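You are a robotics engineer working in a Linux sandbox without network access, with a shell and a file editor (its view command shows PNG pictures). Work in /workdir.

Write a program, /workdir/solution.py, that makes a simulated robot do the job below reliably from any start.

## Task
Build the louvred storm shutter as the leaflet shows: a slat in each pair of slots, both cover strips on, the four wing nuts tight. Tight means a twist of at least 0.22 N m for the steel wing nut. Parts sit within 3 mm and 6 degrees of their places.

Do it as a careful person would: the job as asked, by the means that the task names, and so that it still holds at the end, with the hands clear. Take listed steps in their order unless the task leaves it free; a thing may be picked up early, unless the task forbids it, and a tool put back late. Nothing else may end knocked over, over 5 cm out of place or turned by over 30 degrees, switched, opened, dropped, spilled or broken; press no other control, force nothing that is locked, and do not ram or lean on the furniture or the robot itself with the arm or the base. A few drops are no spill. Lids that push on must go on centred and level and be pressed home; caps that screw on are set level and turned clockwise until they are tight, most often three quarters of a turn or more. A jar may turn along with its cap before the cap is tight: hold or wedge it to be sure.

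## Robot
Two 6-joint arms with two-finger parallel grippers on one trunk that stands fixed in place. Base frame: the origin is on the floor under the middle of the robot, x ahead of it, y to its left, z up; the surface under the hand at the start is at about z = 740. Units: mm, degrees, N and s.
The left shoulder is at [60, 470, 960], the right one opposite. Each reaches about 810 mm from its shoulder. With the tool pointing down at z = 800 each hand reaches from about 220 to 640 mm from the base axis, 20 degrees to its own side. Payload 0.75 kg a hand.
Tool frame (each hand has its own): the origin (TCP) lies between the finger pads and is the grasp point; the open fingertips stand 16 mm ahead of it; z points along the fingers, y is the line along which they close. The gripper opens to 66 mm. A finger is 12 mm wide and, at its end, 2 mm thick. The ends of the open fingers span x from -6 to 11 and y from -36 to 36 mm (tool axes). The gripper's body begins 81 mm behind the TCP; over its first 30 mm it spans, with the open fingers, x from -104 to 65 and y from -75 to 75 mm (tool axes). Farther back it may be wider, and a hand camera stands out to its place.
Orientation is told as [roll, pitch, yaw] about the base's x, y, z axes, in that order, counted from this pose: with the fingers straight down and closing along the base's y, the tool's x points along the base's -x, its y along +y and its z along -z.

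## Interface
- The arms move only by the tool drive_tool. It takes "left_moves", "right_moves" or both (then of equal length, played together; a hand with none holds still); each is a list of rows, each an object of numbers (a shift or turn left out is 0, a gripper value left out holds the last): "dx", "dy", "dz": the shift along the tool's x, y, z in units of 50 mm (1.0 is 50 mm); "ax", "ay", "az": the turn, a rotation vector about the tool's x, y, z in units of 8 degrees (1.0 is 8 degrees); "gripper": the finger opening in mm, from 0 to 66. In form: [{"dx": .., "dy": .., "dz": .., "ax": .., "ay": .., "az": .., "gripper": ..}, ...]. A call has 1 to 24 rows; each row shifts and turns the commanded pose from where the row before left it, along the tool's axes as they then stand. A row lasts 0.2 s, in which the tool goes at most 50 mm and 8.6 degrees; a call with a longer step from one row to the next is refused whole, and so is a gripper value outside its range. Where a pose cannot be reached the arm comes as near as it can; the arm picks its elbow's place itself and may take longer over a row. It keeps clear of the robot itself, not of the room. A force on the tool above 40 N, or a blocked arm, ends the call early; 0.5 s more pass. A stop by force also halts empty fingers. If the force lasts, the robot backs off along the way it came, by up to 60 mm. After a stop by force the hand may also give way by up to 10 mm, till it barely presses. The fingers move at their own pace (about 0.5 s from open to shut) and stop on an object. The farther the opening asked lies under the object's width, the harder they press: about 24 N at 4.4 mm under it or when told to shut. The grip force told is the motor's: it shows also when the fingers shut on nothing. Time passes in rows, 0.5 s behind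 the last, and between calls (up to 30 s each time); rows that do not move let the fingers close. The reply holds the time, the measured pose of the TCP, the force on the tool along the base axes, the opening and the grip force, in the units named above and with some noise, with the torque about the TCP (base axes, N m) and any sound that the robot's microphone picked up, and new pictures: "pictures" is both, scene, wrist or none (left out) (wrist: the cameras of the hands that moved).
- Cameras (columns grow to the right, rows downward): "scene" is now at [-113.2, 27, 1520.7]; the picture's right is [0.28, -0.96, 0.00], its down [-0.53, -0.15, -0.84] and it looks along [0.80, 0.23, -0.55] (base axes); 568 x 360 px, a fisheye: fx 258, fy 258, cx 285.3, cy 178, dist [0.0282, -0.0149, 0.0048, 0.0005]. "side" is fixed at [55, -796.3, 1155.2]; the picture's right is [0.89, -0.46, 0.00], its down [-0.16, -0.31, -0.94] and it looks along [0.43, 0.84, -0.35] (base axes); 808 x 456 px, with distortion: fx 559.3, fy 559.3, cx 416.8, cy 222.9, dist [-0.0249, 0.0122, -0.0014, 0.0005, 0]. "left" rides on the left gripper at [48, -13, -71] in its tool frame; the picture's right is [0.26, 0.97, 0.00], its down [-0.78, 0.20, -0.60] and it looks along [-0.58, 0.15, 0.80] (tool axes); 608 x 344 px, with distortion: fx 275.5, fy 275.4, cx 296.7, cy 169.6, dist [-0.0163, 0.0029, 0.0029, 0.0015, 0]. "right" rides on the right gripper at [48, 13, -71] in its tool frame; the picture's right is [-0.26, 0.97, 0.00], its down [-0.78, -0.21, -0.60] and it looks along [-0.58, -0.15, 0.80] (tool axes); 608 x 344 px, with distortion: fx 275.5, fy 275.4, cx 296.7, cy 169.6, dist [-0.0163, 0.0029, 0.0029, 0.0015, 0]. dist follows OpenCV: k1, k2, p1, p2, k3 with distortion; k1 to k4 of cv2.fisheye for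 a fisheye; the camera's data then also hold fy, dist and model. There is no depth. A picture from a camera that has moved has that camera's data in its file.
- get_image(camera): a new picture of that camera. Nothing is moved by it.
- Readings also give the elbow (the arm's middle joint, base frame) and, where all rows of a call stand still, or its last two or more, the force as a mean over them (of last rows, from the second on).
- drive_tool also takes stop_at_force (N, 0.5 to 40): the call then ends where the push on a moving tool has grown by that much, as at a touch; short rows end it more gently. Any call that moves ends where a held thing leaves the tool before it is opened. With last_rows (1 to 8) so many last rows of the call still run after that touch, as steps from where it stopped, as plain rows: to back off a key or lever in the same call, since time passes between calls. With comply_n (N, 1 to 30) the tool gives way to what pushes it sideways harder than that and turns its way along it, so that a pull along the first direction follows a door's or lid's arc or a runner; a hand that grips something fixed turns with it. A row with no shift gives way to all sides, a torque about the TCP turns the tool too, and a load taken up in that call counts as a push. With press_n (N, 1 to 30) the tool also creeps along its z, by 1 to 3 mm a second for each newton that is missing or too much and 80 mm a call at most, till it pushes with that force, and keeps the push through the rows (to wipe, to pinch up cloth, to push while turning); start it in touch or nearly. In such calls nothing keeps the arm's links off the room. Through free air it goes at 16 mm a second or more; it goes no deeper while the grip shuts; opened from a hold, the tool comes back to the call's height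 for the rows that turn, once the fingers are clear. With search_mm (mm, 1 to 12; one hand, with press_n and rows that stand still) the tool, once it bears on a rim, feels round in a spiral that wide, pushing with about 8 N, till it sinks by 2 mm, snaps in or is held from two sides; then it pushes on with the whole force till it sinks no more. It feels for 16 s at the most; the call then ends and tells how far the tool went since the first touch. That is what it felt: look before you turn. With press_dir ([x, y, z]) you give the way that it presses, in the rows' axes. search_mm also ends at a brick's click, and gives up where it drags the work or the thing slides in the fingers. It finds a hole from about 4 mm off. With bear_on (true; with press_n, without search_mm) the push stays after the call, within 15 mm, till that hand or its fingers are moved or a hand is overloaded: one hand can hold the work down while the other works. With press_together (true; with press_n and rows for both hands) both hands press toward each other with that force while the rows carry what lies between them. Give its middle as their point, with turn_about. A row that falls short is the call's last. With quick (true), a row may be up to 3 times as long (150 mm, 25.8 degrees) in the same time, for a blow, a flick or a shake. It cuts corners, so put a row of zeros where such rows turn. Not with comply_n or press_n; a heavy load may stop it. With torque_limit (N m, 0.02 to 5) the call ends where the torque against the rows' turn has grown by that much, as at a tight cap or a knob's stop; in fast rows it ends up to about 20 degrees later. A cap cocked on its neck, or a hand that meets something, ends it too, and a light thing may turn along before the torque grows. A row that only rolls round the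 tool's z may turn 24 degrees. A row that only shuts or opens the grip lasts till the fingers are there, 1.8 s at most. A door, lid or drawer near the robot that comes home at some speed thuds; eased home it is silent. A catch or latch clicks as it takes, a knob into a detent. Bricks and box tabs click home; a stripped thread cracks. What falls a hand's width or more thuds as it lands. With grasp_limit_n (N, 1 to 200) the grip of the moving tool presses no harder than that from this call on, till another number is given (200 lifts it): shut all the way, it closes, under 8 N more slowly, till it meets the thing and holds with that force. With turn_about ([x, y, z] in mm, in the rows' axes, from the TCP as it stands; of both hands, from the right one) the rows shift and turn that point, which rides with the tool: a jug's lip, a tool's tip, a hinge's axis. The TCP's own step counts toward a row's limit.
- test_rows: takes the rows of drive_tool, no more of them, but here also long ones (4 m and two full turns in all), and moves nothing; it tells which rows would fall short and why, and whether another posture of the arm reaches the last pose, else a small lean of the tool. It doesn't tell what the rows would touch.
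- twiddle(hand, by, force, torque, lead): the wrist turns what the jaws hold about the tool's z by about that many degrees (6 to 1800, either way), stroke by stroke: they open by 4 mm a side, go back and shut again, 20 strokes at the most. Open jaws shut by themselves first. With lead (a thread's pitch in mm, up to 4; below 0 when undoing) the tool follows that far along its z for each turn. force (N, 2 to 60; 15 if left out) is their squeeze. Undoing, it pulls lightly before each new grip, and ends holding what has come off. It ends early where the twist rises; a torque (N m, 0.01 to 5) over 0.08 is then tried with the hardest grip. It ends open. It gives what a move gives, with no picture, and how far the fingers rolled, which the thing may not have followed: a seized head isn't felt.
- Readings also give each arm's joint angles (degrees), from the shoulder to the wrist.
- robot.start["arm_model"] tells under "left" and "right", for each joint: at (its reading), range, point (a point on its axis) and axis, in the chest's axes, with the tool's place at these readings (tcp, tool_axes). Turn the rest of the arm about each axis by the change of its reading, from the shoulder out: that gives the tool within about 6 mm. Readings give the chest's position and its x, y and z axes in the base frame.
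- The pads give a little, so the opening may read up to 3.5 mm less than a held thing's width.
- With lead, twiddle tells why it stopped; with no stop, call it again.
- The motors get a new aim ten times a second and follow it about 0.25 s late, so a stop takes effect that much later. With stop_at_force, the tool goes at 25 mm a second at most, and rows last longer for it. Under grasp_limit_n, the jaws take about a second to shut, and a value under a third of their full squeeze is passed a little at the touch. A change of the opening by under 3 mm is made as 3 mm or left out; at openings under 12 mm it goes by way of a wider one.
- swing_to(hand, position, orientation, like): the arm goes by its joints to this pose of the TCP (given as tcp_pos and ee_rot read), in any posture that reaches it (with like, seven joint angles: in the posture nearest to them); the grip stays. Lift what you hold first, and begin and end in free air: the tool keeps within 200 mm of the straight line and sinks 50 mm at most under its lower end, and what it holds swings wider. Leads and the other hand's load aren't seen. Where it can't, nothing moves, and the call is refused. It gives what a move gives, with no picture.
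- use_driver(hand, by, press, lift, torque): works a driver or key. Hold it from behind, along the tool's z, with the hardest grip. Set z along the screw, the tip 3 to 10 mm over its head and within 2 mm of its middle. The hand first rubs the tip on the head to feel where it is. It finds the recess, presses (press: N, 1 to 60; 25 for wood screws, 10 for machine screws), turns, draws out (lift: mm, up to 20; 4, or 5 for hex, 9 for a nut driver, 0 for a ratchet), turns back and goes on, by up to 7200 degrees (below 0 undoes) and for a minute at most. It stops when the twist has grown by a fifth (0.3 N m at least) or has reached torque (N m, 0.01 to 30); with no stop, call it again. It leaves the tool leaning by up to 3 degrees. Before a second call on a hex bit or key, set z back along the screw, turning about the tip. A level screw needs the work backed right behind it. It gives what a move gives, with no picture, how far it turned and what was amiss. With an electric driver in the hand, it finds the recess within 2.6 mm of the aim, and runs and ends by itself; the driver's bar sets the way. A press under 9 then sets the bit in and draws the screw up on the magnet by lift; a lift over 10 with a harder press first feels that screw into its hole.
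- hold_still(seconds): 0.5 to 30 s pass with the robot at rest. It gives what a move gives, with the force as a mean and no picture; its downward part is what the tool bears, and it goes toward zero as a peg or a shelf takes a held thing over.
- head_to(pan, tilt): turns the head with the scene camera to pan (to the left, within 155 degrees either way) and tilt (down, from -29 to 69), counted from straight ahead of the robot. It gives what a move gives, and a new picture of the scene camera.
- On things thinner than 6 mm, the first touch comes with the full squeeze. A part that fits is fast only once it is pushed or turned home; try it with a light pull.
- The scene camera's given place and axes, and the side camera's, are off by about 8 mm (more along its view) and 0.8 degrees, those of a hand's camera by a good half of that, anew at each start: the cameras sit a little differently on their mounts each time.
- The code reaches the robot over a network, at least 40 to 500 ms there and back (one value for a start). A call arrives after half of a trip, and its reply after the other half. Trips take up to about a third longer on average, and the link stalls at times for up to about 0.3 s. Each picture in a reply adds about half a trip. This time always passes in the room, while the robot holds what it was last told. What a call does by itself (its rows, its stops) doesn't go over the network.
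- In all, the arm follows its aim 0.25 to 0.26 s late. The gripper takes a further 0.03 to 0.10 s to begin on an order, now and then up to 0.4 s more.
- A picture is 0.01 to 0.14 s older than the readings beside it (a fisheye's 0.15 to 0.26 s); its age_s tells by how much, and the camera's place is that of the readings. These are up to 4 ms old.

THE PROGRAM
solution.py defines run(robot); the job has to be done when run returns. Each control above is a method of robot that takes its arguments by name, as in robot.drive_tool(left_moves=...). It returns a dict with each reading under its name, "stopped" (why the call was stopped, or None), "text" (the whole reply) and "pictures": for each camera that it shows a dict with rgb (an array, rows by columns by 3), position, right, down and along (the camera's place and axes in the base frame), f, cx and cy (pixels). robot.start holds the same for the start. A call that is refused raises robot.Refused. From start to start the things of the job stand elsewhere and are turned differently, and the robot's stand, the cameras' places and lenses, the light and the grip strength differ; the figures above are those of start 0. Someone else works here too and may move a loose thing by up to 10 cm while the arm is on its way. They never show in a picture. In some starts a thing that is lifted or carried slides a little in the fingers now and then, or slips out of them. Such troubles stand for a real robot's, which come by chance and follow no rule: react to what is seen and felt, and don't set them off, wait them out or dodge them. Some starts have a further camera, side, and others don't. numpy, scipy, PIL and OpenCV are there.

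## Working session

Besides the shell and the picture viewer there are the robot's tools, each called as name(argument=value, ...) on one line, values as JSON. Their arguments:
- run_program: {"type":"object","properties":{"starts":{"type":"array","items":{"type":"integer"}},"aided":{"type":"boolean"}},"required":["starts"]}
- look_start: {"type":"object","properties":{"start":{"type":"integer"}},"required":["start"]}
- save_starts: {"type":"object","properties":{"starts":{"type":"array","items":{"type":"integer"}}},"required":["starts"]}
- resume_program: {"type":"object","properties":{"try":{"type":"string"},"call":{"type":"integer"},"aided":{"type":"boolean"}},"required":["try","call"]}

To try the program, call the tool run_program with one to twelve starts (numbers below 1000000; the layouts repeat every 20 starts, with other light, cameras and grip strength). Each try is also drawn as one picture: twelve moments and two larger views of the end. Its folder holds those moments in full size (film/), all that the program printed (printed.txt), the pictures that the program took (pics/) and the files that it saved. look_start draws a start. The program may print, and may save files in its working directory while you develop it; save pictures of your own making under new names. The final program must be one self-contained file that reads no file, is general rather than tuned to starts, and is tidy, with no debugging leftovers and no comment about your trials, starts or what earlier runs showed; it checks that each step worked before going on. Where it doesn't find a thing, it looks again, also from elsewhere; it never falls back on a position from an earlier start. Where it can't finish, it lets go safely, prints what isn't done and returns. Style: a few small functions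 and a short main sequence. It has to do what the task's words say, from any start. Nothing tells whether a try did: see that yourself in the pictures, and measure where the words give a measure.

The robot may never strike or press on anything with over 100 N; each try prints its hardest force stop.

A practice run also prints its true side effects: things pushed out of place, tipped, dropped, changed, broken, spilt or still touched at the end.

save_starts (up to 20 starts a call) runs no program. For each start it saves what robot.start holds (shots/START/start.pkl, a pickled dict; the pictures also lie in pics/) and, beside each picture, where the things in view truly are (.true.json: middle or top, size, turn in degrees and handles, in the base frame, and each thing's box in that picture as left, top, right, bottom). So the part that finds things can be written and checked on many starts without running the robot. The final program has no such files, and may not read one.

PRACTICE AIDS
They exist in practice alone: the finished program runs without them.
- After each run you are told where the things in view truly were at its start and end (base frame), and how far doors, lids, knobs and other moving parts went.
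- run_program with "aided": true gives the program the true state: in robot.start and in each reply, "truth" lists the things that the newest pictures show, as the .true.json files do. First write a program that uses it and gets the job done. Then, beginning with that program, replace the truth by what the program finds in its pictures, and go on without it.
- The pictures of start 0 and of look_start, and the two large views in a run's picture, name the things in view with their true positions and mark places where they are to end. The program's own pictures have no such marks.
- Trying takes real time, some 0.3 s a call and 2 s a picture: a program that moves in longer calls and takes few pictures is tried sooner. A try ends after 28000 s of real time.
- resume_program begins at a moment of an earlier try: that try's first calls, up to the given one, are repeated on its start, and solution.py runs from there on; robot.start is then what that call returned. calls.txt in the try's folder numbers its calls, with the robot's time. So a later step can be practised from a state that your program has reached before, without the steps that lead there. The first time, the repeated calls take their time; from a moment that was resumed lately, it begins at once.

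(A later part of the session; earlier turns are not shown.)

```bash
cd /workdir; ls; wc -l src/*; for s in 13 28 29 16; do echo "=== $s"; grep -E "FAILED|DROP|found|inspect|SHORT|laid" runs/039_start$s/log.txt | cut -c1-220 | head -50; done
```

```text
__pycache__
ana.py
build.py
crop.py
cropsk.py
dev.py
drv_all.py
drv_drop.py
drv_res.py
e1.py
e2.py
e3.py
e4.py
e5.py
e6.py
e7.py
e8.py
ed.py
edit1.py
final.py
fits.pkl
head.txt
lib0.py
lint.py
ls_starts.py
mont.py
nl.py
nutholds.pkl
nutholds2.pkl
o1.txt
o2.txt
pics
runs
shots
sol_full.py
solution.py
src
src_v0
src_v1
src_v2
src_v3
src_v4
src_v5
src_v6
start0
sws.py
t1.py
t10.py
t11.py
t12.py
t13.py
t14.py
t15.py
t16.py
t17.py
t18.py
t19.py
t2.py
t20.py
t21.py
t22.py
t23.py
t24.py
t25.py
t26.py
t27.py
t28.py
t29.py
t3.py
t30.py
t31.py
t32.py
t33.py
t34.py
t35.py
t36.py
t37.py
t38.py
t39.py
t4.py
t40.py
t41.py
t42.py
t43.py
t44.py
t45.py
t46.py
t47.py
t48.py
t49.py
t5.py
t50.py
t51.py
t52.py
t53.py
t54.py
t55.py
t56.py
t57.py
t58.py
t59.py
t6.py
t60.py
t61.py
t62.py
t63.py
t64.py
t7.py
t8.py
t9.py
tr.py
truth.py
tws.py
v
vis0.py
   88 src/a_base.py
   70 src/b_parts.py
  215 src/c_vision.py
  259 src/d_arm.py
  113 src/e_calib.py
  278 src/f_bench.py
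  256 src/g_handling.py
  237 src/h_steps.py
   58 src/z_main.py
 1574 total
=== 13
[164] found [8, 2, 4] []
[857] laid [ 0.09 -1.75  0.45 -0.5   0.25  0.27] [-1.2 -2.3  0. ]
[869] SHORT left : [132.0, 210.1, 1104.0]
[869] FAILED fit_nut (108, 120) the left arm is stopped: it cannot go on
[933] found [0, 0, 4] []
[948] SHORT left : [132.0, 210.0, 1105.0]
[948] FAILED fit_nut (108, 120) the left arm is stopped: it cannot go on
[1011] found [0, 0, 4] []
[1024] FAILED fit_nut (108, 120) the fingers miss the wing nut
[1089] found [0, 0, 4] []
[1103] SHORT left : [131.1, 210.9, 1105.9]
[1103] FAILED fit_nut (108, 120) the left arm is stopped: it cannot go on
[1273] laid [ 0.09 -2.5   0.01 -0.72  0.08 -0.03] [ 0.4 -0.6  0.7]
[1591] laid [-0.78 -1.19 -0.79 -0.17  0.03  0.2 ] [-2.3  2.7  1.2]
[1602] SHORT left : [131.0, 207.9, 1101.1]
[1602] FAILED fit_nut (108, 120) the left arm is stopped: it cannot go on
[1665] found [0, 0, 1] []
[1679] SHORT left : [130.9, 208.9, 1102.9]
[1679] FAILED fit_nut (108, 120) the left arm is stopped: it cannot go on
[1742] found [0, 0, 1] []
[1756] SHORT left : [131.0, 208.9, 1102.0]
[1756] FAILED fit_nut (108, 120) the left arm is stopped: it cannot go on
[1819] found [0, 0, 1] []
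[1832] SHORT left : [132.1, 207.9, 1101.0]
[1832] FAILED fit_nut (108, 120) the left arm is stopped: it cannot go on
=== 28
[164] found [8, 2, 4] []
[884] laid [ 0.48 -0.95 -1.15  0.07 -0.18  0.1 ] [ 0.6 -0.2  3.9]
[901] SHORT left : [130.1, 209.0, 1102.8]
[901] FAILED fit_nut (108, 120) the left arm is stopped: it cannot go on
[967] found [0, 0, 4] []
[981] SHORT left : [128.7, 208.1, 1101.9]
[981] FAILED fit_nut (108, 120) the left arm is stopped: it cannot go on
[1046] found [0, 0, 4] []
[1057] SHORT left : [130.1, 208.2, 1101.0]
[1057] FAILED fit_nut (108, 120) the left arm is stopped: it cannot go on
[1122] found [0, 0, 4] []
[1136] SHORT left : [129.0, 208.8, 1104.1]
[1136] FAILED fit_nut (108, 120) the left arm is stopped: it cannot go on
[1355] DROP wing nut right [  81.63 -275.07  132.96]
[1355] FAILED fit_nut (-108, 120) the wing nut has slipped out of the fingers
[1428] inspect wing nut [  88.56 -280.54   10.74] True [  87.72 -277.75    8.  ]
[1428] found [0, 0, 3] [('wing nut', array([  88., -278.,    8.]), array([ 0.29,  0.94, -0.17]))]
[1486] laid [-1.11  0.15 -1.31 -0.02  0.32  0.16] [-1.7  2.   4.1]
[1844] DROP wing nut right [ -92.5  -106.02  130.62]
[1844] FAILED fit_nut (108, 120) the wing nut has slipped out of the fingers
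[1915] inspect wing nut [  74.09 -141.78   46.88] False None
[1922] inspect wing nut [-133.6  -118.12   51.36] False None
[1930] inspect wing nut [-132.96 -136.01   51.18] False None
[1936] inspect wing nut [-137.94   41.11   52.85] False None
[1944] inspect wing nut [ -96.68 -191.31   45.47] False None
[1951] inspect wing nut [  73.71 -196.07   56.55] False None
[1959] inspect wing nut [-227.34 -370.94   16.62] False None
[1967] inspect wing nut [-265.02 -365.29    0.  ] False None
[1967] found [0, 0, 0] []
[1967] FAILED fit_nut (108, 120) no wing nut is within reach
[2036] inspect wing nut [-134.57  159.79   47.12] False None
[2045] inspect wing nut [ -96.77 -191.44   42.42] False None
[2052] inspect wing nut [-125.32 -161.     47.71] False None
[2062] inspect wing nut [-80.67 181.74  49.33] False None
[2071] inspect wing nut [-146.29  -96.08   67.3 ] False None
[2078] inspect wing nut [-135.4  -144.6    56.08] False None
[2085] inspect wing nut [-142.54 -163.31   62.69] False None
[2094] inspect wing nut [-145.66  148.13   67.52] False None
[2094] found [0, 0, 0] []
[2094] FAILED fit_nut (108, 120) no wing nut is within reach
[2163] inspect wing nut [  74.27 -140.94   45.93] False None
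[2171] inspect wing nut [-133.38  163.3    39.89] False None
[2180] inspect wing nut [-226.47 -387.69   16.54] False None
[2191] inspect wing nut [-120.1  -201.78   51.59] False None
[2200] inspect wing nut [-135.     72.67   47.03] False None
[2210] inspect wing nut [  75.19 -196.3    57.46] False None
[2220] inspect wing nut [-127.42 -164.41   39.17] False None
[2227] inspect wing nut [-240.32 -371.46    6.72] False None
[2227] found [0, 0, 0] []
[2227] FAILED fit_nut (108, 120) no wing nut is within reach
=== 29
[170] inspect cover strip [-106.91 -239.51   26.97] False None
[177] inspect cover strip [   3.65 -258.39   28.53] False None
[187] inspect cover strip [ 107.79 -328.26   20.24] False None
[197] inspect cover strip [   2.63 -283.96   24.12] False None
[204] inspect cover strip [ -58.73 -275.66    1.59] False None
[204] found [8, 1, 4] []
[235] FAILED fit_slat 126 the slat does not enter its slots
[256] FAILED fit_slat 126 the slat does not enter its slots
[796] DROP cover strip right [  -5.76 -300.33  147.57]
[796] FAILED fit_strip 108 the cover strip has slipped out of the fingers
[868] inspect cover strip [   5.5  -259.56   30.91] False None
[876] inspect cover strip [   8.8  -284.39   11.85] False None
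[882] inspect cover strip [  78.22 -325.26   18.42] False None
[882] found [0, 1, 4] []
[914] laid [ 1.93 -1.65  3.47 -0.5  -0.79  0.07] [-2.8 -3.   1.1]
[1006] FAILED fit_strip -108 no cover strip is within reach
[1074] inspect cover strip [   1.19 -244.38   27.13] False None
[1080] inspect cover strip [ 135.08 -107.3    39.19] False None
[1088] inspect cover strip [136.84 -74.57  -0.  ] False None
[1088] found [0, 0, 4] []
[1088] FAILED fit_strip -108 no cover strip is within reach
[1159] inspect cover strip [ 134.72 -110.54   39.44] False None
[1168] inspect cover strip [  -3.18 -257.96   17.2 ] False None
[1168] found [0, 0, 4] []
[1168] FAILED fit_strip -108 no cover strip is within reach
[1238] inspect cover strip [  -0.08 -241.73   28.99] False None
[1248] inspect cover strip [ 138.87 -141.26   28.42] False None
[1257] inspect cover strip [ 137.42 -102.75    0.  ] False None
[1257] found [0, 0, 4] []
[1257] FAILED fit_strip -108 no cover strip is within reach
[1257] FAILED fit_strip -108 no cover strip is within reach
[1325] inspect cover strip [ 135.39 -107.3    39.49] False None
[1334] inspect cover strip [138.32 -73.18  -0.  ] False None
[1334] found [0, 0, 4] []
[1334] FAILED fit_strip -108 no cover strip is within reach
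[1403] inspect cover strip [ 141.05 -103.16   29.8 ] False None
[1411] inspect cover strip [  13.56 -259.59   29.18] False None
[1411] found [0, 0, 4] []
[1411] FAILED fit_strip -108 no cover strip is within reach
[1481] inspect cover strip [ 135.81 -105.05   38.63] False None
[1488] inspect cover strip [ 135.6  -130.62   38.69] False None
[1488] found [0, 0, 4] []
[1488] FAILED fit_strip -108 no cover strip is within reach
=== 16
[164] found [8, 2, 4] []
[907] laid [-1.86 -0.12  0.79  0.08  0.29  0.09] [-0.2 -1.7  0.9]
[919] SHORT left : [144.0, 206.1, 1088.9]
[919] FAILED fit_nut (108, 120) the left arm is stopped: it cannot go on
[983] found [0, 0, 4] []
[995] SHORT left : [143.1, 206.1, 1090.9]
[995] FAILED fit_nut (108, 120) the left arm is stopped: it cannot go on
[1058] found [0, 0, 4] []
[1214] FAILED fit_nut (108, -120) there is no place to lay the wing nut for another grip
[1278] found [0, 0, 3] []
```

```bash
cd /workdir; cat src/a_base.py src/b_parts.py src/d_arm.py
```

```text
import contextlib
import copy
import functools
import itertools
from collections import namedtuple

import cv2
import numpy as np
from numpy.linalg import inv, norm
from scipy.optimize import least_squares


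class Failed(Exception):
    """A step did not work."""


# ---------------------------------------------------------------- geometry

X, Y, Z = np.eye(3)


def shift(x=0.0, y=0.0, z=0.0):
    pose = np.eye(4)
    pose[:3, 3] = x, y, z
    return pose


def turn(vector):
    """The pose that turns by a rotation vector, in degrees."""
    pose = np.eye(4)
    pose[:3, :3] = cv2.Rodrigues(np.radians(np.asarray(vector, float)))[0]
    return pose


def twist(six):
    return shift(*six[:3]) @ turn(six[3:])


def untwist(pose):
    """The shift and the rotation vector of a pose."""
    r = pose[:3, :3]
    sine = np.array([r[2, 1] - r[1, 2], r[0, 2] - r[2, 0], r[1, 0] - r[0, 1]]) / 2
    angle = np.arctan2(norm(sine), (np.trace(r) - 1) / 2)
    vector = sine / np.sinc(angle / np.pi) if angle < 3 else cv2.Rodrigues(r.copy())[0].ravel()
    return np.r_[pose[:3, 3], np.degrees(vector)]


def apply(pose, points):
    return np.asarray(points, float) @ pose[:3, :3].T + pose[:3, 3]


def between(a, b, part):
    return a @ twist(untwist(inv(a) @ b) * part)


def unit(vectors):
    return vectors / (norm(vectors, axis=-1, keepdims=True) + 1e-9)


def heading(vector):
    return np.degrees(np.arctan2(vector[1], vector[0]))


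def wrap(angle, period=360):
    return (angle + period / 2) % period - period / 2


def grid(low, high, step):
    axes = [np.linspace(a, b, int(np.ceil((b - a) / step)) + 1) for a, b in zip(low, high)]
    return np.stack(np.meshgrid(*axes, indexing="ij"), -1).reshape(-1, len(axes))


def cloud(boxes, step=16):
    return np.concatenate([grid(low, high, step) for low, high in boxes])


def gap(points, things):
    """The least distance from points to things, each a pose and its boxes (low corner, high corner)."""
    least = np.inf
    for pose, boxes in things:
        local = apply(inv(pose), points)
        for low, high in boxes:
            least = min(least, np.square(np.maximum(low - local, local - high).clip(0)).sum(1).min())
    return np.sqrt(least)


DOWN = turn(180 * Y)
RANDOM = np.random.default_rng(0)


# ---------------------------------------------------------------- the parts
# The world's origin lies on the table under the middle of the shutter frame: x ahead, y to the left, z up.

TABLE = 740
FRAME_TOP = 43.3
FRAME_BARS = [((90, -184, 0), (126, 184, FRAME_TOP)), ((-126, -184, 0), (-90, 184, FRAME_TOP)),
              ((-126, 158, 0), (126, 184, FRAME_TOP)), ((-126, -184, 0), (126, -158, FRAME_TOP))]
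NUT_HALF = np.array([((3.5, -5, 0), (7, 5, 12)), ((-5, 3.5, 0), (5, 7, 12)), ((7, -2, 8), (19, 2, 13)), ((14, -2, 13), (18, 2, 19))])
NUT_BOXES = [*NUT_HALF, *np.sort(NUT_HALF * (-1, -1, 1), axis=1)]
SLOTS = [126 - 36 * i for i in range(8)]
RACK_BOX = ((-100, -30, -32), (100, 30, -10))
STRIP_TOP, STUD_TOP = 55.3, 63.5
STRIPS = (108, -108)
STUDS = [(x, y) for x in STRIPS for y in (120, -120)]
LEAFLET_BOXES = [((0.46 * z - 8, -216, z), (210, 216, z + 35)) for z in range(0, 280, 35)]
BEHIND_THE_FRAME = (shift(185) @ turn(25 * Y), [((0, -280, 0), (200, 280, 320))])
TEAL, WHITE, YELLOW, STEEL = (-1, 0.6, 0.4), (0.3, 0.3, 0.4), (0.5, 0.5, -1), (-0.5, 0, 1)


def frame_edges():
    top, edges = FRAME_TOP, []
    for s in (1, -1):
        edges += [((126 * s, -184, top), (126 * s, 184, top), Z, s * X), ((-126, 184 * s, top), (126, 184 * s, top), Z, s * Y),
                  ((126 * s, -140, 0), (126 * s, 140, 0), -Z, s * X), ((-80, 184 * s, 0), (80, 184 * s, 0), -Z, s * Y),
                  ((-90, 158.1 * s, top), (90, 158.1 * s, top), Z, -s * Y), ((-90, 158.1 * s, 0), (90, 158.1 * s, 0), -Z, -s * Y),
                  ((90 * s, -158, 0), (90 * s, 158, 0), -Z, -s * X)]
        tooth = 158
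        for y in SLOTS:
            left, right = y - 12.7, y - 25.6
            edges += [((90 * s, tooth, top), (90 * s, left, top), Z, -s * X),
                      ((100.2 * s, left, top), (100.2 * s, right, top), Z, -s * X),
                      ((90 * s, left, top), (100.2 * s, left, top), Z, -Y)]
            tooth = right
    return edges


def box_edges(low, high):
    edges = []
    for axis in range(3):
        i, j = (axis + 1) % 3, (axis + 2) % 3
        for side_i, side_j in ((1, 1), (1, -1), (-1, 1), (-1, -1)):
            first, second = side_i * np.eye(3)[i], side_j * np.eye(3)[j]
            start = np.where(first + second > 0, high, low)
            edges.append((start, np.where(np.eye(3)[axis], high, start), first, second))
    return edges


def ring_edges(middle, radius, angles=range(0, 360, 30)):
    """The rim of a level disc or, with a radius below zero, of a hole."""
    rays = [turn(angle * Z)[:3, :2].T for angle in angles]
    return [(middle + radius * out - along, middle + radius * out + along, Z, out) for out, along in rays]


def strip_edges():
    return box_edges((-184, -18, 0), (184, 18, 12)) + ring_edges(12 * Z + 120 * X, -4.6) + ring_edges(12 * Z - 120 * X, -4.6)


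def nut_edges():
    flanks = [a + b for a in (0, 180) for b in range(30, 151, 20)]
    edges = ring_edges(12 * Z, -4.15) + ring_edges(12 * Z, 7.2, flanks) + [(a, b, -up, out) for a, b, up, out in ring_edges(0 * Z, 8.6, flanks)]
    for angle in flanks:
        out, before, after = (turn((angle + by) * Z)[:3, 0] for by in (0, -15, 15))
        edges += [(8.6 * out + Z, 7.3 * out + 11 * Z, before + 0.13 * Z, after + 0.13 * Z)]
    for s in (1, -1):
        wing = np.array([(7.3, 0, 12.7), (11, 0, 17.5), (16.5, 0, 20), (19.3, 0, 17.5), (19, 0, 13.5), (11, 0, 4.3)]) * (s, 1, 1)
        edges += [(a + 1.75 * out, b + 1.75 * out, np.cross(b - a, s * Y), out) for a, b in zip(wing, wing[1:]) for out in (Y, -Y)]
        edges += [(wing[3] - 2 * Y, wing[3] + 2 * Y, Z + s * X, s * X)]
    return edges


# ---------------------------------------------------------------- the arms

UPPER_ARM, UPPER_ARM_SET, FOREARM, HAND = 305.85, 11.22, 300.05, 199.7
LOWEST, HIGHEST = np.array([-120, -60, 23, -150, 16, -172]), np.array([120, 69.5, 165, 150, 121, 172])
HAND_BODY = [((-22, -76, -102), (22, 76, -72)), ((20, -25, -94), (66, 25, -66)),
             ((-110, -24, -155), (-30, 24, -92)), ((-38, -32, -230), (25, 32, -100))]
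BODY_POINTS = cloud(HAND_BODY)
FOREARM_BOX = ((-35, -35, -FOREARM), (35, 35, 20))
STAND = [((-300, -480, -220), (132, 480, -122)), ((-80, -80, -122), (80, 80, 60)),
         ((-300, 300, -122), (30, 640, 800)), ((-300, -640, -122), (30, -300, 800))]
FINGERTIP = DOWN @ shift(-3.5, 0, -16)
CRUISE = 100


def finger_boxes(opening, solid=True):
    """The tapering fingers as a stack of boxes, or as the cross-sections at which these begin."""
    depths, boxes = (16, 16, 12, 8, 4, 0, -5, -12, -25, -40, -55, -72), []
    for front, back in zip(depths, depths[1:]):
        low, high, thick = (np.interp(-back, (-16, 12, 40, 72), v) for v in ((-1.5, -12, -23, -33), (8.5, 16, 24, 33), (2, 15, 27, 27)))
        boxes += [((low, y, back), (high, y + thick, front if solid else back)) for y in (opening / 2, -opening / 2 - thick)]
    return boxes


@functools.lru_cache(None)
def finger_points(opening):
    return cloud(finger_boxes(opening, False), 12)


def forward(q):
    """The tool's pose, seen from the shoulder, at six joint angles."""
    elbow = turn(q[0] * Z) @ turn((q[1] + UPPER_ARM_SET) * Y) @ shift(z=UPPER_ARM)
    wrist = elbow @ turn((q[2] - UPPER_ARM_SET) * Y) @ shift(z=FOREARM)
    return wrist @ turn(q[3] * Z) @ turn(q[4] * Y) @ turn(q[5] * Z) @ shift(z=HAND)


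def inverse(pose):
    """The joint angles, elbow up, for a pose seen from the shoulder; the arm stretches where it is too short."""
    wrist = pose[:3, 3] - HAND * pose[:3, 2]
    d = norm(wrist)
    slope = np.degrees(np.arccos(wrist[2] / d))
    upper = slope - np.degrees(np.arccos(min(1, (UPPER_ARM**2 + d * d - FOREARM**2) / (2 * UPPER_ARM * d))))
    fore = slope + np.degrees(np.arccos(min(1, (FOREARM**2 + d * d - UPPER_ARM**2) / (2 * FOREARM * d))))
    r = (turn(heading(wrist) * Z) @ turn(fore * Y)).T @ pose
    return np.array([heading(wrist), upper - UPPER_ARM_SET, fore - upper + UPPER_ARM_SET,
                     heading(r[:2, 2]), np.degrees(np.arccos(np.clip(r[2, 2], -1, 1))), heading((-r[2, 0], r[2, 1]))])


def allowed(q, beyond=0):
    """A posture within the joints' limits; an elbow that is too straight bends so that the hand keeps its height and lean."""
    return np.clip(q + max(0, LOWEST[2] - beyond - q[2]) * np.array([0, -0.5, 1, 0, -0.5, 0]), LOWEST - beyond, HIGHEST + beyond)


def sag(q):
    """How far the arm's weight bends each joint from its command."""
    angles = np.radians([q[1] + UPPER_ARM_SET, q[1] + q[2], q[3], q[4]])
    (upper, fore, roll, pitch), cosine = np.sin(angles), np.cos(angles)
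    return np.array([0, 1.06 * upper + 0.52 * fore, 0.7 * fore, -0.45 * roll * pitch * fore,
                     0.4 * (cosine[2] * cosine[3] * fore + pitch * cosine[1]), 0])


def drag(q):
    """How far friction makes each joint trail its command."""
    return np.array([0.33, 0.28 + 0.36 * sag(q)[1], 0.38, 0.17, 0.15, 0.23])


class Arm:
    """One arm, commanded by joint angles. Its true pose is the reading corrected by base, zero and mount."""

    def __init__(self, robot, name):
        self.robot, self.name = robot, name
        self.side = 1 if name == "left" else -1
        self.shoulder = shift(60, 470 * self.side, 960)
        self.base, self.zero = self.shoulder, np.zeros(6)
        self.other, self.load, self.held, self.leaflet = None, None, None, BEHIND_THE_FRAME
        self.read(robot.start)
        self.lens = View(robot.start["pictures"][name], None)
        self.mount = inv(self.shoulder @ forward(self.q)) @ told_pose(self.lens.lens)
        self.command = self.q - sag(self.q)
        self.rest_posture = np.array([20 * self.side, -25, 105, 0, 95, 0.0])

    def read(self, reply):
        self.reply = reply
        roll, pitch, yaw = reply[self.name + "_ee_rot"]
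        told = shift(*reply[self.name + "_tcp_pos"]) @ turn(yaw * Z) @ turn(pitch * Y) @ turn(roll * X) @ DOWN
        self.q = inverse(inv(self.shoulder) @ told)
        self.opening, self.grip_force = reply[self.name + "_opening"], reply[self.name + "_grip_force"]
        self.force = np.array(reply[self.name + "_contact_force"])
        self.torque = reply[self.name + "_moment"][2]
        if self.load:
            self.load.pose = self.pose @ self.held

    def take_in(self, reply):
        """Reads both arms, and notices a part that has left the fingers."""
        for arm in (self, self.other):
            arm.read(reply)
        for arm in (self, self.other):
            if arm.load and arm.opening < 1:
                name, arm.load = arm.load.kind.name, None
                note("DROP", name, arm.name, arm.pose[:3, 3])
                raise Failed(f"the {name} has slipped out of the fingers")

    def pose_at(self, q):
        return self.base @ forward(q + self.zero)

    def joints_for(self, pose):
        return inverse(inv(self.base) @ pose) - self.zero

    @property
    def pose(self):
        return self.pose_at(self.q)

    def slack(self, pose):
        """The degrees left to the nearest joint limit at this pose; below zero it is out of reach."""
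        q = self.joints_for(pose)
        return min((q - LOWEST).min(), (HIGHEST - q).min())

    def send(self, commands, gripper=None, **options):
        """Plays joint commands, one to a row. A torque_limit ends them early, and so does a nut that turns in the fingers."""
        poses = [forward(c) for c in [self.command, *commands]]
        steps = [untwist(inv(a) @ b) / np.repeat([50, 8], 3) for a, b in zip(poses, poses[1:])]
        rows = [dict(zip(("dx", "dy", "dz", "ax", "ay", "az"), step.tolist())) for step in steps]
        if gripper is not None:
            rows[0]["gripper"] = float(gripper)
        for i in range(0, len(rows), 24):
            reply = self.robot.drive_tool(**{self.name + "_moves": rows[i:i + 24]}, **options)
            trouble = reply["stopped"] or ("as far as the arm can" in reply["text"] and "it cannot go on")
            self.read(reply)
            self.command = self.q - sag(self.q) if trouble else commands[:i + 24][-1]
            self.take_in(reply)
            if trouble and not self.load and ("torque" in trouble or "held thing" in trouble):
                return
            if trouble:
                note("SHORT", self.name, self.reply["text"][self.reply["text"].find("as far as") - 60:][:200])
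                raise Failed(f"the {self.name} arm is stopped: {trouble}")

    def follow(self, path, **options):
        """Runs through joint angles, each commanded ahead by the sag and the friction that it will meet."""
        rows, before, last = [], self.q, self.command
        for q in (allowed(q, 2) for q in path):
            command = q - sag(q) + drag(q) * np.tanh((q - before) / 0.05)
            for count in itertools.count(1):
                part = np.linspace(last, command, count + 1)
                steps = np.array([untwist(inv(forward(a)) @ forward(b)) for a, b in zip(part, part[1:])])
                if norm(steps[:, :3], axis=1).max() < 48 and norm(steps[:, 3:], axis=1).max() < 8.4:
                    break
            rows, before, last = [*rows, *part[1:]], q, command
        self.send(rows, **options)

    def line(self, *poses, step=10):
        """Goes straight from pose to pose, by step mm a row."""
        path = []
        for start, end in zip([self.pose, *poses], poses):
            way = untwist(inv(start) @ end)
            count = int(max(norm(way[:3]) / step, norm(way[3:]) / min(step, 8))) + 1
            path += [self.joints_for(between(start, end, (i + 1) / count)) for i in range(count)]
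        self.follow(path)

    def nudge(self, by):
        """Shifts the command, so that the hand pushes or pulls a little more."""
        self.send([self.joints_for(shift(*by) @ self.pose_at(self.command))])

    def miss(self, pose, points, ahead=np.zeros(3)):
        """How far these points of the tool are from where they would be at a pose; the way ahead counts less."""
        errors = apply(self.pose, points) - apply(pose, points)
        return norm(errors - 0.7 * np.outer(errors @ ahead, ahead), axis=1).max()

    def settle(self, pose, tolerance, points=((0, 0, 12),), ahead=np.zeros(3), tries=14):
        """Nudges each joint across its friction until these points of the tool are within tolerance."""
        target, boost = self.joints_for(pose), np.zeros(6)
        for _ in range(tries):
            if self.miss(pose, points, ahead) < tolerance:
                return True
            before, error = self.q, target - self.q
            way, active = np.sign(error), abs(error) > [0.06, 0.06, 0.1, 0.15, 0.15, 0.15]
            self.send([np.where(active, target + (drag(target) + boost) * way, before) - sag(target)])
            moved = active & ((self.q - before) * way > 0.1)
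            self.command = self.command + 0.5 * moved * (self.q - sag(target) + drag(target) * way - self.command)
            boost = np.where(active & ~moved, boost + 0.1, 0)
        return self.miss(pose, points, ahead) < tolerance

    def grip(self, opening, **options):
        self.send([self.command] * 2, gripper=opening, **options)
        return self.opening

    def open(self):
        if self.opening < 60:
            self.grip(66)

    def rest(self):
        self.take_in(self.robot.hold_still(seconds=0.5))

    def look(self):
        self.rest()
        view = View(self.robot.get_image(camera=self.name)["pictures"][self.name], self.pose @ self.mount)
        view.covered &= cv2.dilate(view.outline([(self.pose, finger_boxes(self.opening)), *self.other.shape()]), np.ones((17, 17)))
        return view

    def forearm(self, q):
        return self.pose_at(q) @ inv(turn(q[3] * Z) @ turn(q[4] * Y) @ turn(q[5] * Z) @ shift(z=HAND))

    def forearm_points(self, q):
        return apply(self.forearm(q), cloud([FOREARM_BOX], 70))

    def shape(self):
        """The hand and the forearm as they stand."""
        return [(self.pose, HAND_BODY + finger_boxes(self.opening)), (self.forearm(self.q), [FOREARM_BOX])]

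    def points(self, pose):
        """Points of the hand, and of what it holds, with the tool at this pose."""
        load = [apply(self.held, self.load.kind.cloud)] if self.load else []
        return apply(pose, np.concatenate([BODY_POINTS, finger_points(round(self.opening)), *load]))

    def tall_things(self):
        load = [(self.other.load.pose, self.other.load.kind.boxes)] if self.other.load else []
        return [self.leaflet, (self.base, STAND), (self.other.base, STAND), *self.other.shape(), *load]

    def room(self, q, things):
        """The arm's distance from these things in this posture; none unless it is above all that lies on the table."""
        points = self.points(self.pose_at(q))
        return gap(np.r_[points, self.forearm_points(q)], things) if points[:, 2].min() > CRUISE - 10 else 0

    def raised(self, pose):
        """The posture at, or straight above, this pose in which the hand may travel."""
        q = allowed(self.joints_for(shift(z=max(0, CRUISE - self.points(pose)[:, 2].min())) @ pose))
        while self.points(self.pose_at(q))[:, 2].min() < CRUISE - 1 and q[1] > LOWEST[1]:
            q[1] -= 0.5
        return q

    def route(self, start, goal):
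        """Postures by way of which the hand gets freely from one to the other."""
        things, random = self.tall_things(), np.random.default_rng(0)
        least = np.clip(min(self.room(start, things), self.room(goal, things)) - 1, 3, 18)
        for trial in range(300):
            vias = [start + (goal - start) * part for part in np.sort(random.uniform(0, 1, min(trial, 1 + trial % 2)))]
            vias = [(q + min(1, trial / 30) * random.normal((0, -15, -5, 0, 0, 0), (12, 10, 15, 15, 15, 5)) - (0, 6, 0, 0, 0, 0)).clip(LOWEST, HIGHEST) for q in vias]
            legs = [np.linspace(a, b, int(abs(b - a).max() / 3) + 3)[1:] for a, b in zip([start, *vias], [*vias, goal])]
            if all(self.room(q, things) > (18 if trial < 100 else least) for q in random.permutation(np.concatenate(legs)[:-1])):
                return [*vias, goal]
        raise Failed(f"the {self.name} arm finds no free way")

    def travel(self, pose):
        """Goes up, over and down to a pose; an empty other hand gets out of the way first."""
        if not self.other.load and pose is not None:
            self.other.park()
        if not self.load and self.grip_force > 5 and self.opening > 1:
            self.grip(min(66, self.opening + 12))
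        start = self.raised(self.pose)
        if abs(start - self.q).max() > 1:
            self.line(self.pose_at(start), step=15)
        for q in self.route(start, self.rest_posture if pose is None else self.raised(pose)):
            self.follow([q])
        if pose is not None and self.points(pose)[:, 2].min() < CRUISE:
            self.line(pose, step=15)

    def park(self):
        if abs(self.q - self.rest_posture).max() > 5:
            self.travel(None)
```

```bash
cd /workdir; cat src/f_bench.py
```

```text
# ---------------------------------------------------------------- the kinds of part, and the ways to hold them


class Grip:
    """The tool's pose on a part, the side of the part from which it comes, and the width that the fingers meet.
    Where the shutting fingers turn the part, hold is the pose that results."""

    def __init__(self, pose, width, spare, cost, hold=None):
        self.pose, self.width, self.opening, self.cost = pose, width, width + spare, cost
        self.hold = pose if hold is None else hold
        self.side = Y if abs(pose[2, 1]) > 0.7 else Z


class Kind(Model):
    """A kind of part. Its rests are the poses in which it may lie, the usual one first; its twins are the turns that leave it the same."""

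    def __init__(self, name, edges, boxes, colour, grips, rests, twins, **looks):
        super().__init__(edges, boxes, colour, **looks)
        self.name, self.rests, self.twins = name, rests, [np.eye(4), *twins]
        self.cloud, self.length = cloud(boxes), np.ptp(self.points[:, 0])
        self.tumble = (6, 8, 8, 15, 2 + 1200 / self.length, 2 + 1200 / self.length)
        self.core = self.points.clip(self.points.min(0) + 3.4, self.points.max(0) - 3.4)
        roomy = [grip for grip in grips if gap(apply(grip.pose, BODY_POINTS), [(np.eye(4), boxes)]) > 6]
        self.grips = sorted(roomy, key=lambda grip: grip.cost)

    def apart(self, pose, other):
        return norm(apply(pose, self.cloud) - apply(other, self.cloud), axis=1).max()


def leaning_grips(place, offsets, leans, width, spare, cost=0):
    """Grips whose fingertips end at the level of place, moved along its x and leaning about its y."""
    return [Grip(place @ shift(offset, 0, 5 * abs(np.sin(np.radians(lean)))) @ turn(flip * Z) @ turn(lean * Y) @ FINGERTIP, width, spare,
                 cost + abs(offset) / 25 + abs(lean) / 12 + (lean < 0))
            for offset in offsets for lean in leans for flip in (0, 180)]


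def wing_grips():
    """Grips on the faces of one wing. Those that are skewed or lean over the barrel serve to fetch a nut from an awkward place."""
    grips = []
    for wing, lean, flip in itertools.product((0, 180), range(-35, 50, 7), (0, 180)):
        inner_corner = shift(-2.5, 0, 9) if lean < 0 else shift(-3 - lean / 21, 0, 3 + lean / 6.3)
        place, tool = turn(wing * Z) @ shift(15), inner_corner @ turn(lean * Y) @ shift(5) @ turn(flip * Z) @ FINGERTIP
        for skew in both_ways(16, 32):
            cost = abs(lean) / 12 + 12 * (lean < 0) + (skew and 10 + abs(skew) / 10)
            grips.append(Grip(place @ turn(skew * Z) @ tool, 3.5, 10 + abs(skew) / 7, cost, place @ tool))
    return grips


def both_ways(*values):
    return [0, *values, *(-value for value in values)]


def raised_by(heights, *poses):
    return [shift(z=height) @ pose for height in heights for pose in poses]


# The grips FROM_THE_SIDE serve to take up a part that has fallen ON_ITS_SIDE.
ON_ITS_SIDE, FROM_THE_SIDE = turn(90 * X), turn(-90 * X)
HALF_TURNS = [turn(180 * axis) for axis in (X, Y, Z)]
SLAT_BOX, STRIP_BOX = ((-98.8, -3.5, -24), (98.8, 3.5, 24)), ((-184, -18, 0), (184, 18, 12))
SLAT = Kind("slat", box_edges(*SLAT_BOX), [SLAT_BOX], WHITE,
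            leaning_grips(shift(z=7), both_ways(20, 40, 60, 75), both_ways(10, 20, 30, 38), 7, 10)
            + leaning_grips(shift(y=-2.5) @ FROM_THE_SIDE, both_ways(30, 60, 80), both_ways(12, 24, 36), 48, 12, 20),
            [*raised_by((32, 46), shift()), *raised_by((3.5, 25.5, 46.5, 59.5), ON_ITS_SIDE)], HALF_TURNS, step=3, radius=1.6)
STRIP = Kind("cover strip", strip_edges(), [STRIP_BOX], YELLOW,
             leaning_grips(shift(z=2.5), both_ways(25, 50, 75), both_ways(12, 24, 33, 41), 36, 12)
             + leaning_grips(shift(0, 2, 6) @ FROM_THE_SIDE, both_ways(30, 60), both_ways(18, 36), 12, 12, 20),
             [*raised_by((0, 12, FRAME_TOP, 60), shift()), shift(0, 6, 18) @ ON_ITS_SIDE], [shift(z=6) @ half @ shift(z=-6) for half in HALF_TURNS])
NUT = Kind("wing nut", nut_edges(), NUT_BOXES, STEEL,
           wing_grips() + leaning_grips(turn(90 * Z) @ shift(z=7), [0], both_ways(14, 28, 42), 38, 12, 14)
           + leaning_grips(shift(0, -1.5, 6) @ FROM_THE_SIDE, [0], both_ways(13, 26, 39, 50), 12, 16, 20),
           raised_by((0, FRAME_TOP, STRIP_TOP), shift(), *(shift(z=7.5) @ turn(yaw * Z) @ turn(100 * X) @ shift(z=-10) for yaw in (0, 180))),
           HALF_TURNS[2:], step=2, shine=0.6)
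COUNTS = {SLAT: 8, STRIP: 2, NUT: 4}
COVER_BOXES = [((x - 18, -184, FRAME_TOP), (x + 18, 184, STRIP_TOP)) for x in STRIPS]
COVERS = Model(sum([box_edges(*box) for box in COVER_BOXES] + [ring_edges(np.r_[stud, STUD_TOP], 4) for stud in STUDS], []),
               COVER_BOXES + FRAME_BARS, YELLOW, shine=0.5)


class Part:
    def __init__(self, kind, pose):
        self.kind, self.pose = kind, pose

    @property
    def up(self):
        """The side of a loose part that is uppermost."""
        return Z if self.pose[2, 2] > self.pose[2, 1] else Y

    @property
    def astray(self):
        """Whether a loose part lies otherwise than it usually does."""
        return not np.allclose(self.pose[2], self.kind.rests[0][2], atol=0.1)

    @property
    def level(self):
        """The world's axes at the part's origin, seen from the part."""
        return inv(self.pose) @ shift(*self.pose[:3, 3])


# ---------------------------------------------------------------- the bench


def stencil(kind, rest, step):
    """A part seen from above, with a border that counts against it."""
    corners = [apply(rest, grid(*box, 400))[:, :2] for box in kind.boxes]
    cells = grid(*np.outer((-1, 1), (np.abs(corners).max((0, 1)) // step + 5) * step), step)
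    shape = np.any([((cells >= box.min(0)) & (cells <= box.max(0))).all(1) for box in corners], 0)
    shape = shape.reshape(len(set(cells[:, 0])), -1).astype(np.float32)
    border = cv2.dilate(shape, np.ones((9, 9))) - cv2.dilate(shape, np.ones((3, 3)))
    return shape - border * shape.sum() / border.sum() * (2.5 if kind is NUT else 1)


def colour_of(kind, view):
    """How much each pixel looks like this kind of part."""
    blue, bright = view.against_table()
    grey = (blue > 0.22) & (blue < 1.1)
    looks = {SLAT: grey * np.exp(bright).clip(0, 2.2) / 2, STRIP: blue < -0.45, NUT: grey & (bright > -0.4)}[kind]
    return (looks * (view.covered == 0)).astype(np.float32)


class Bench:
    """The arms, the frame, the loose parts and those that are built in."""

    def __init__(self, robot):
        self.arms = self.left, self.right = Arm(robot, "left"), Arm(robot, "right")
        self.left.other, self.right.other = self.right, self.left
        self.frame, self.loose, self.built, self.rack, self.whim = np.eye(4), [], [], [], 0

    def things(self, but=None):
        """All that is known to lie on the table."""
        parts = [(part.pose, part.kind.boxes) for part in self.loose if part is not but]
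        return parts + [(self.frame @ part.pose, part.kind.boxes) for part in self.built if part is not but] + [(self.frame, FRAME_BARS)]

    def suits(self, arm, pose, opening, but=None, room=6):
        """Whether the arm reaches this pose and the hand has room there; the fingertips need less of it."""
        if arm.slack(pose) < 1.5:
            return False
        studs = [((x - 9, y - 9, 0), (x + 9, y + 9, STUD_TOP)) for x, y in STUDS]
        things = self.things(but) + [arm.leaflet, (arm.base, STAND)]
        points = finger_points(round(opening))
        body, fingers, roots = apply(pose, BODY_POINTS), apply(pose, points), apply(pose, points[points[:, 2] < -12])
        return (body[:, 2].min() > 10 and fingers[:, 2].min() > 0.5 and gap(fingers, things) > 1
                and gap(body, things + [(self.frame, studs)]) > 8 and gap(roots, things) > room)

    def screens(self, arm, but=None):
        """What may hide a thing from this hand's camera."""
        return self.things(but) + arm.other.shape()

    def viewpoint(self, arm, part, before, slant):
        """The pose of the tool from which its camera adds most to what the views before tell of a part's pose."""
        lens, kind, screens, found = arm.lens, part.kind, self.screens(arm, part), []

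        def insight(view, seen):
            rows = kind.insight(apply(inv(part.pose), view.pose[:3, 3]))[seen]
            return rows.T @ rows

        def worth(seen):
            return 1 / np.trace(inv(known + insight(lens, seen)))

        known = sum((insight(view, kind.visible(view, part.pose, screens)[0]) for view in before), 1e-6 * np.eye(6))
        for _ in range(20000):
            way, tilt, far, roll, nod, pan = RANDOM.uniform((-180, 0, 130, -180, -22, -15), (180, slant, 260 + kind.length, 180, 8, 15))
            lens.pose = shift(*part.pose[:3, 3]) @ turn(way * Z) @ turn(tilt * Y) @ shift(z=far) @ DOWN @ turn(roll * Z) @ turn((nod, pan, 0))
            tool = lens.pose @ inv(arm.mount)
            if arm.slack(tool) > 4 and all(norm((lens.pose - view.pose)[:3, 3]) > 90 for view in before):
                seen = kind.visible(lens, part.pose)[0] & lens.inside(lens.project(apply(part.pose, kind.points)), 40)
                found.append((worth(seen), 1 - abs(arm.joints_for(tool) - arm.q).max() / 600, seen, tool))
            if len(found) > 400:
                break
        things = self.things() + [(part.pose, kind.boxes), arm.leaflet, (arm.base, STAND)] + (arm.other.shape() if arm.other.load else [])
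        best, choice = 0, None
        for most, ease, seen, tool in sorted(found, key=lambda item: -item[0]):
            points, lens.pose = np.r_[arm.points(tool), arm.forearm_points(arm.joints_for(tool))], tool @ arm.mount
            if most * ease > best and points[:, 2].min() > (40 if arm.other.load else 65) and gap(points, things) > 45:
                value = ease * worth(seen & kind.visible(lens, part.pose, screens + [(tool, finger_boxes(54))])[0])
                if value > best:
                    best, choice = value, tool
        if choice is None:
            raise Failed(f"the {arm.name} hand finds no place to look from")
        return choice

    def view(self, arm, part, before=(), slant=70):
        arm.open()
        arm.travel(self.viewpoint(arm, part, before, slant))
        return arm.look()

    def follow_frame(self, arm, views):
        """The frame has a little play between its corner blocks; this finds where it now lies, by its cover strips once both are on."""
        covered = sum(part.kind is STRIP for part in self.built) == 2
        parts = [Part(part.kind, self.frame @ part.pose) for part in self.built if not (covered and part.kind is STRIP)]
        parts += self.loose + [arm.other.load] * bool(arm.other.load)
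        screens = [(part.pose, np.add(part.kind.boxes, [[-3], [3]]) if part.kind is STRIP else part.kind.boxes) for part in parts]
        model, reaches = (COVERS, (8, 5, 3, 2)) if covered else (FRAME, (4, 2.5, 2))
        level = shift(*self.frame[:2, 3]) @ turn(heading(self.frame[:2, 0]) * Z)
        fit = model.fit(views, level, (1, 1, 0.3, 0.05, 0.05, 0.3), reaches, screens + arm.other.shape())
        note("frame", covered, untwist(fit.pose), fit.hits, fit.share, fit.overall)
        if fit.overall > 0.6 if covered else fit.share > 0.4:
            self.frame = fit.pose

    def nearer_arm(self, pose):
        return min(self.arms, key=lambda arm: norm(arm.base[:2, 3] - pose[:2, 3]))

    def sweep(self):
        """Pictures of the whole table."""
        views = []
        for arm in self.arms:
            for out, pitch, headings in ((290, 25, range(-62, 39, 25)), (470, 12, range(24, -73, -24))):
                for angle in headings:
                    place = shift(*arm.base[:2, 3], 250) @ turn((angle * arm.side + self.whim * RANDOM.uniform(-1, 1)) * Z) @ shift(out)
                    arm.travel(place @ turn(pitch * Y) @ DOWN)
                    arm.open()
                    views.append(arm.look())
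        return views

    def could_lie(self, part, firmly=1.0):
        """Whether a part would lie low or on something, with this share of its core outside all known things."""
        core, things = apply(part.pose, part.kind.core), self.things()
        inner = firmly * core + (1 - firmly) * core.mean(0)
        return inner[:, 2].min() > -3 and gap(inner, things) > 0 and gap(core, [self.left.leaflet]) > 8 and (core[:, 2].min() < 30 or gap(core, things) < 12)

    def guesses(self, views, kind, rests):
        """Parts that the pictures may show in these rests, the surest first; each comes with its sureness, which is over 1.2 beyond doubt."""
        low, high, step = np.array([max(self.left.base[0, 3] + 100, -290), -650]), (400, 630), 2
        colours, found = [colour_of(kind, view) for view in views], []
        for rest in rests:
            image = mosaic(views, colours, low, high, np.percentile(apply(rest, kind.points)[:, 2], 70), step)
            peaks = best_places(image, stencil(kind, rest, step), range(-90, 90, 15 if kind is NUT else 2))
            peaks = [(score, Part(kind, shift(*(low + step * cell)) @ turn(yaw * Z) @ rest)) for score, cell, yaw in peaks[:150] if score > 0.15]
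            for score, part in [peak for peak in peaks if self.could_lie(peak[1], 0.35)][:20 if rest is kind.rests[0] else 6]:
                place = part.pose[:3, 3]
                near = sorted(views, key=lambda view: (not view.shows(place), norm(view.pose[:3, 3] - place)))[:4]
                if part.astray:
                    fit = kind.search(near, part.pose, kind.tumble, 6, reaches=(10, 6, 4, 2.5, 2), screens=self.things())
                else:
                    fit = kind.fit(near, part.pose, (9, 9, 0, 0, 0, 8), (5, 3, 2.5, 2), self.things())
                signs, part = np.array([score / 0.4, fit.share / 0.55, fit.hits / 120]), Part(kind, fit.pose)
                found.append((signs.clip(0, 1).prod() * (1 + score * fit.share) * (1 if self.could_lie(part) else 0.5), part))
        return sorted(found, key=lambda guess: -guess[0])

    def missing(self, kind):
        return COUNTS[kind] - sum(part.kind is kind for part in self.loose + self.built)

    def inspect(self, rivals):
        """Takes a close look at a place, and adds the part that shows there; each of the rivals is a guess at how it lies."""
        kind, arm, views, found = rivals[0].kind, self.nearer_arm(rivals[0].pose), [], []
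        for _ in range(2):
            views.append(self.view(arm, rivals[0], views))
        usual = shift(*rivals[0].pose[:2, 3]) @ turn(heading(rivals[0].pose[:2, 0]) * Z) @ kind.rests[0]
        for pose, spread in [(usual, (4, 4, 0, 0, 0, 1000 / kind.length)), *((part.pose, kind.tumble) for part in rivals)]:
            fit = kind.search(views, pose, spread, 16, screens=self.things())
            part = Part(kind, max((fit.pose @ twin for twin in kind.twins), key=lambda pose: pose[2, 1] + pose[2, 2]))
            note("  rival", kind.name, part.pose[:3, 3], heading(part.pose[:2, 0]), "up", part.pose[2, :3], fit.hits, fit.share, fit.overall, part.astray, self.could_lie(part))
            if fit.share > 0.55 and fit.hits > 80 and self.could_lie(part):
                found.append((fit.hits * (fit.share + 1) * (1.2 if pose is usual else 1), part))
        if found:
            self.loose.append(max(found, key=lambda item: item[0])[1])
        note("inspect", kind.name, rivals[0].pose[:3, 3], bool(found), self.loose[-1].pose[:3, 3] if found else None)
        sketch(views[0], [(kind, self.loose[-1].pose if found else rivals[0].pose)])
        sketch(views[1], [(kind, part.pose) for part in self.loose[-1:] * bool(found) + rivals])

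    def survey(self):
        """Finds the loose parts: first those that plainly lie as usual, then, from near by, those that are in doubt or have fallen."""
        views, self.loose = self.sweep(), []
        for kind in filter(self.missing, COUNTS):
            for sureness, part in self.guesses(views, kind, kind.rests[:1]):
                if sureness > 1.2 and self.missing(kind) and self.could_lie(part):
                    self.loose.append(part)
        self.rack = self.rack or [(part.pose, [RACK_BOX]) for part in self.loose if part.kind is SLAT]
        for kind in filter(self.missing, COUNTS):
            doubtful = [part for _, part in self.guesses(views, kind, kind.rests)]
            for _ in range(8):
                if self.missing(kind) and (doubtful := [part for part in doubtful if self.could_lie(part, 0.35)]):
                    rivals = [part for part in doubtful if norm((part.pose - doubtful[0].pose)[:2, 3]) < 16]
                    doubtful = [part for part in doubtful if part not in rivals]
                    with contextlib.suppress(Failed):
                        self.inspect(rivals[:5])
```

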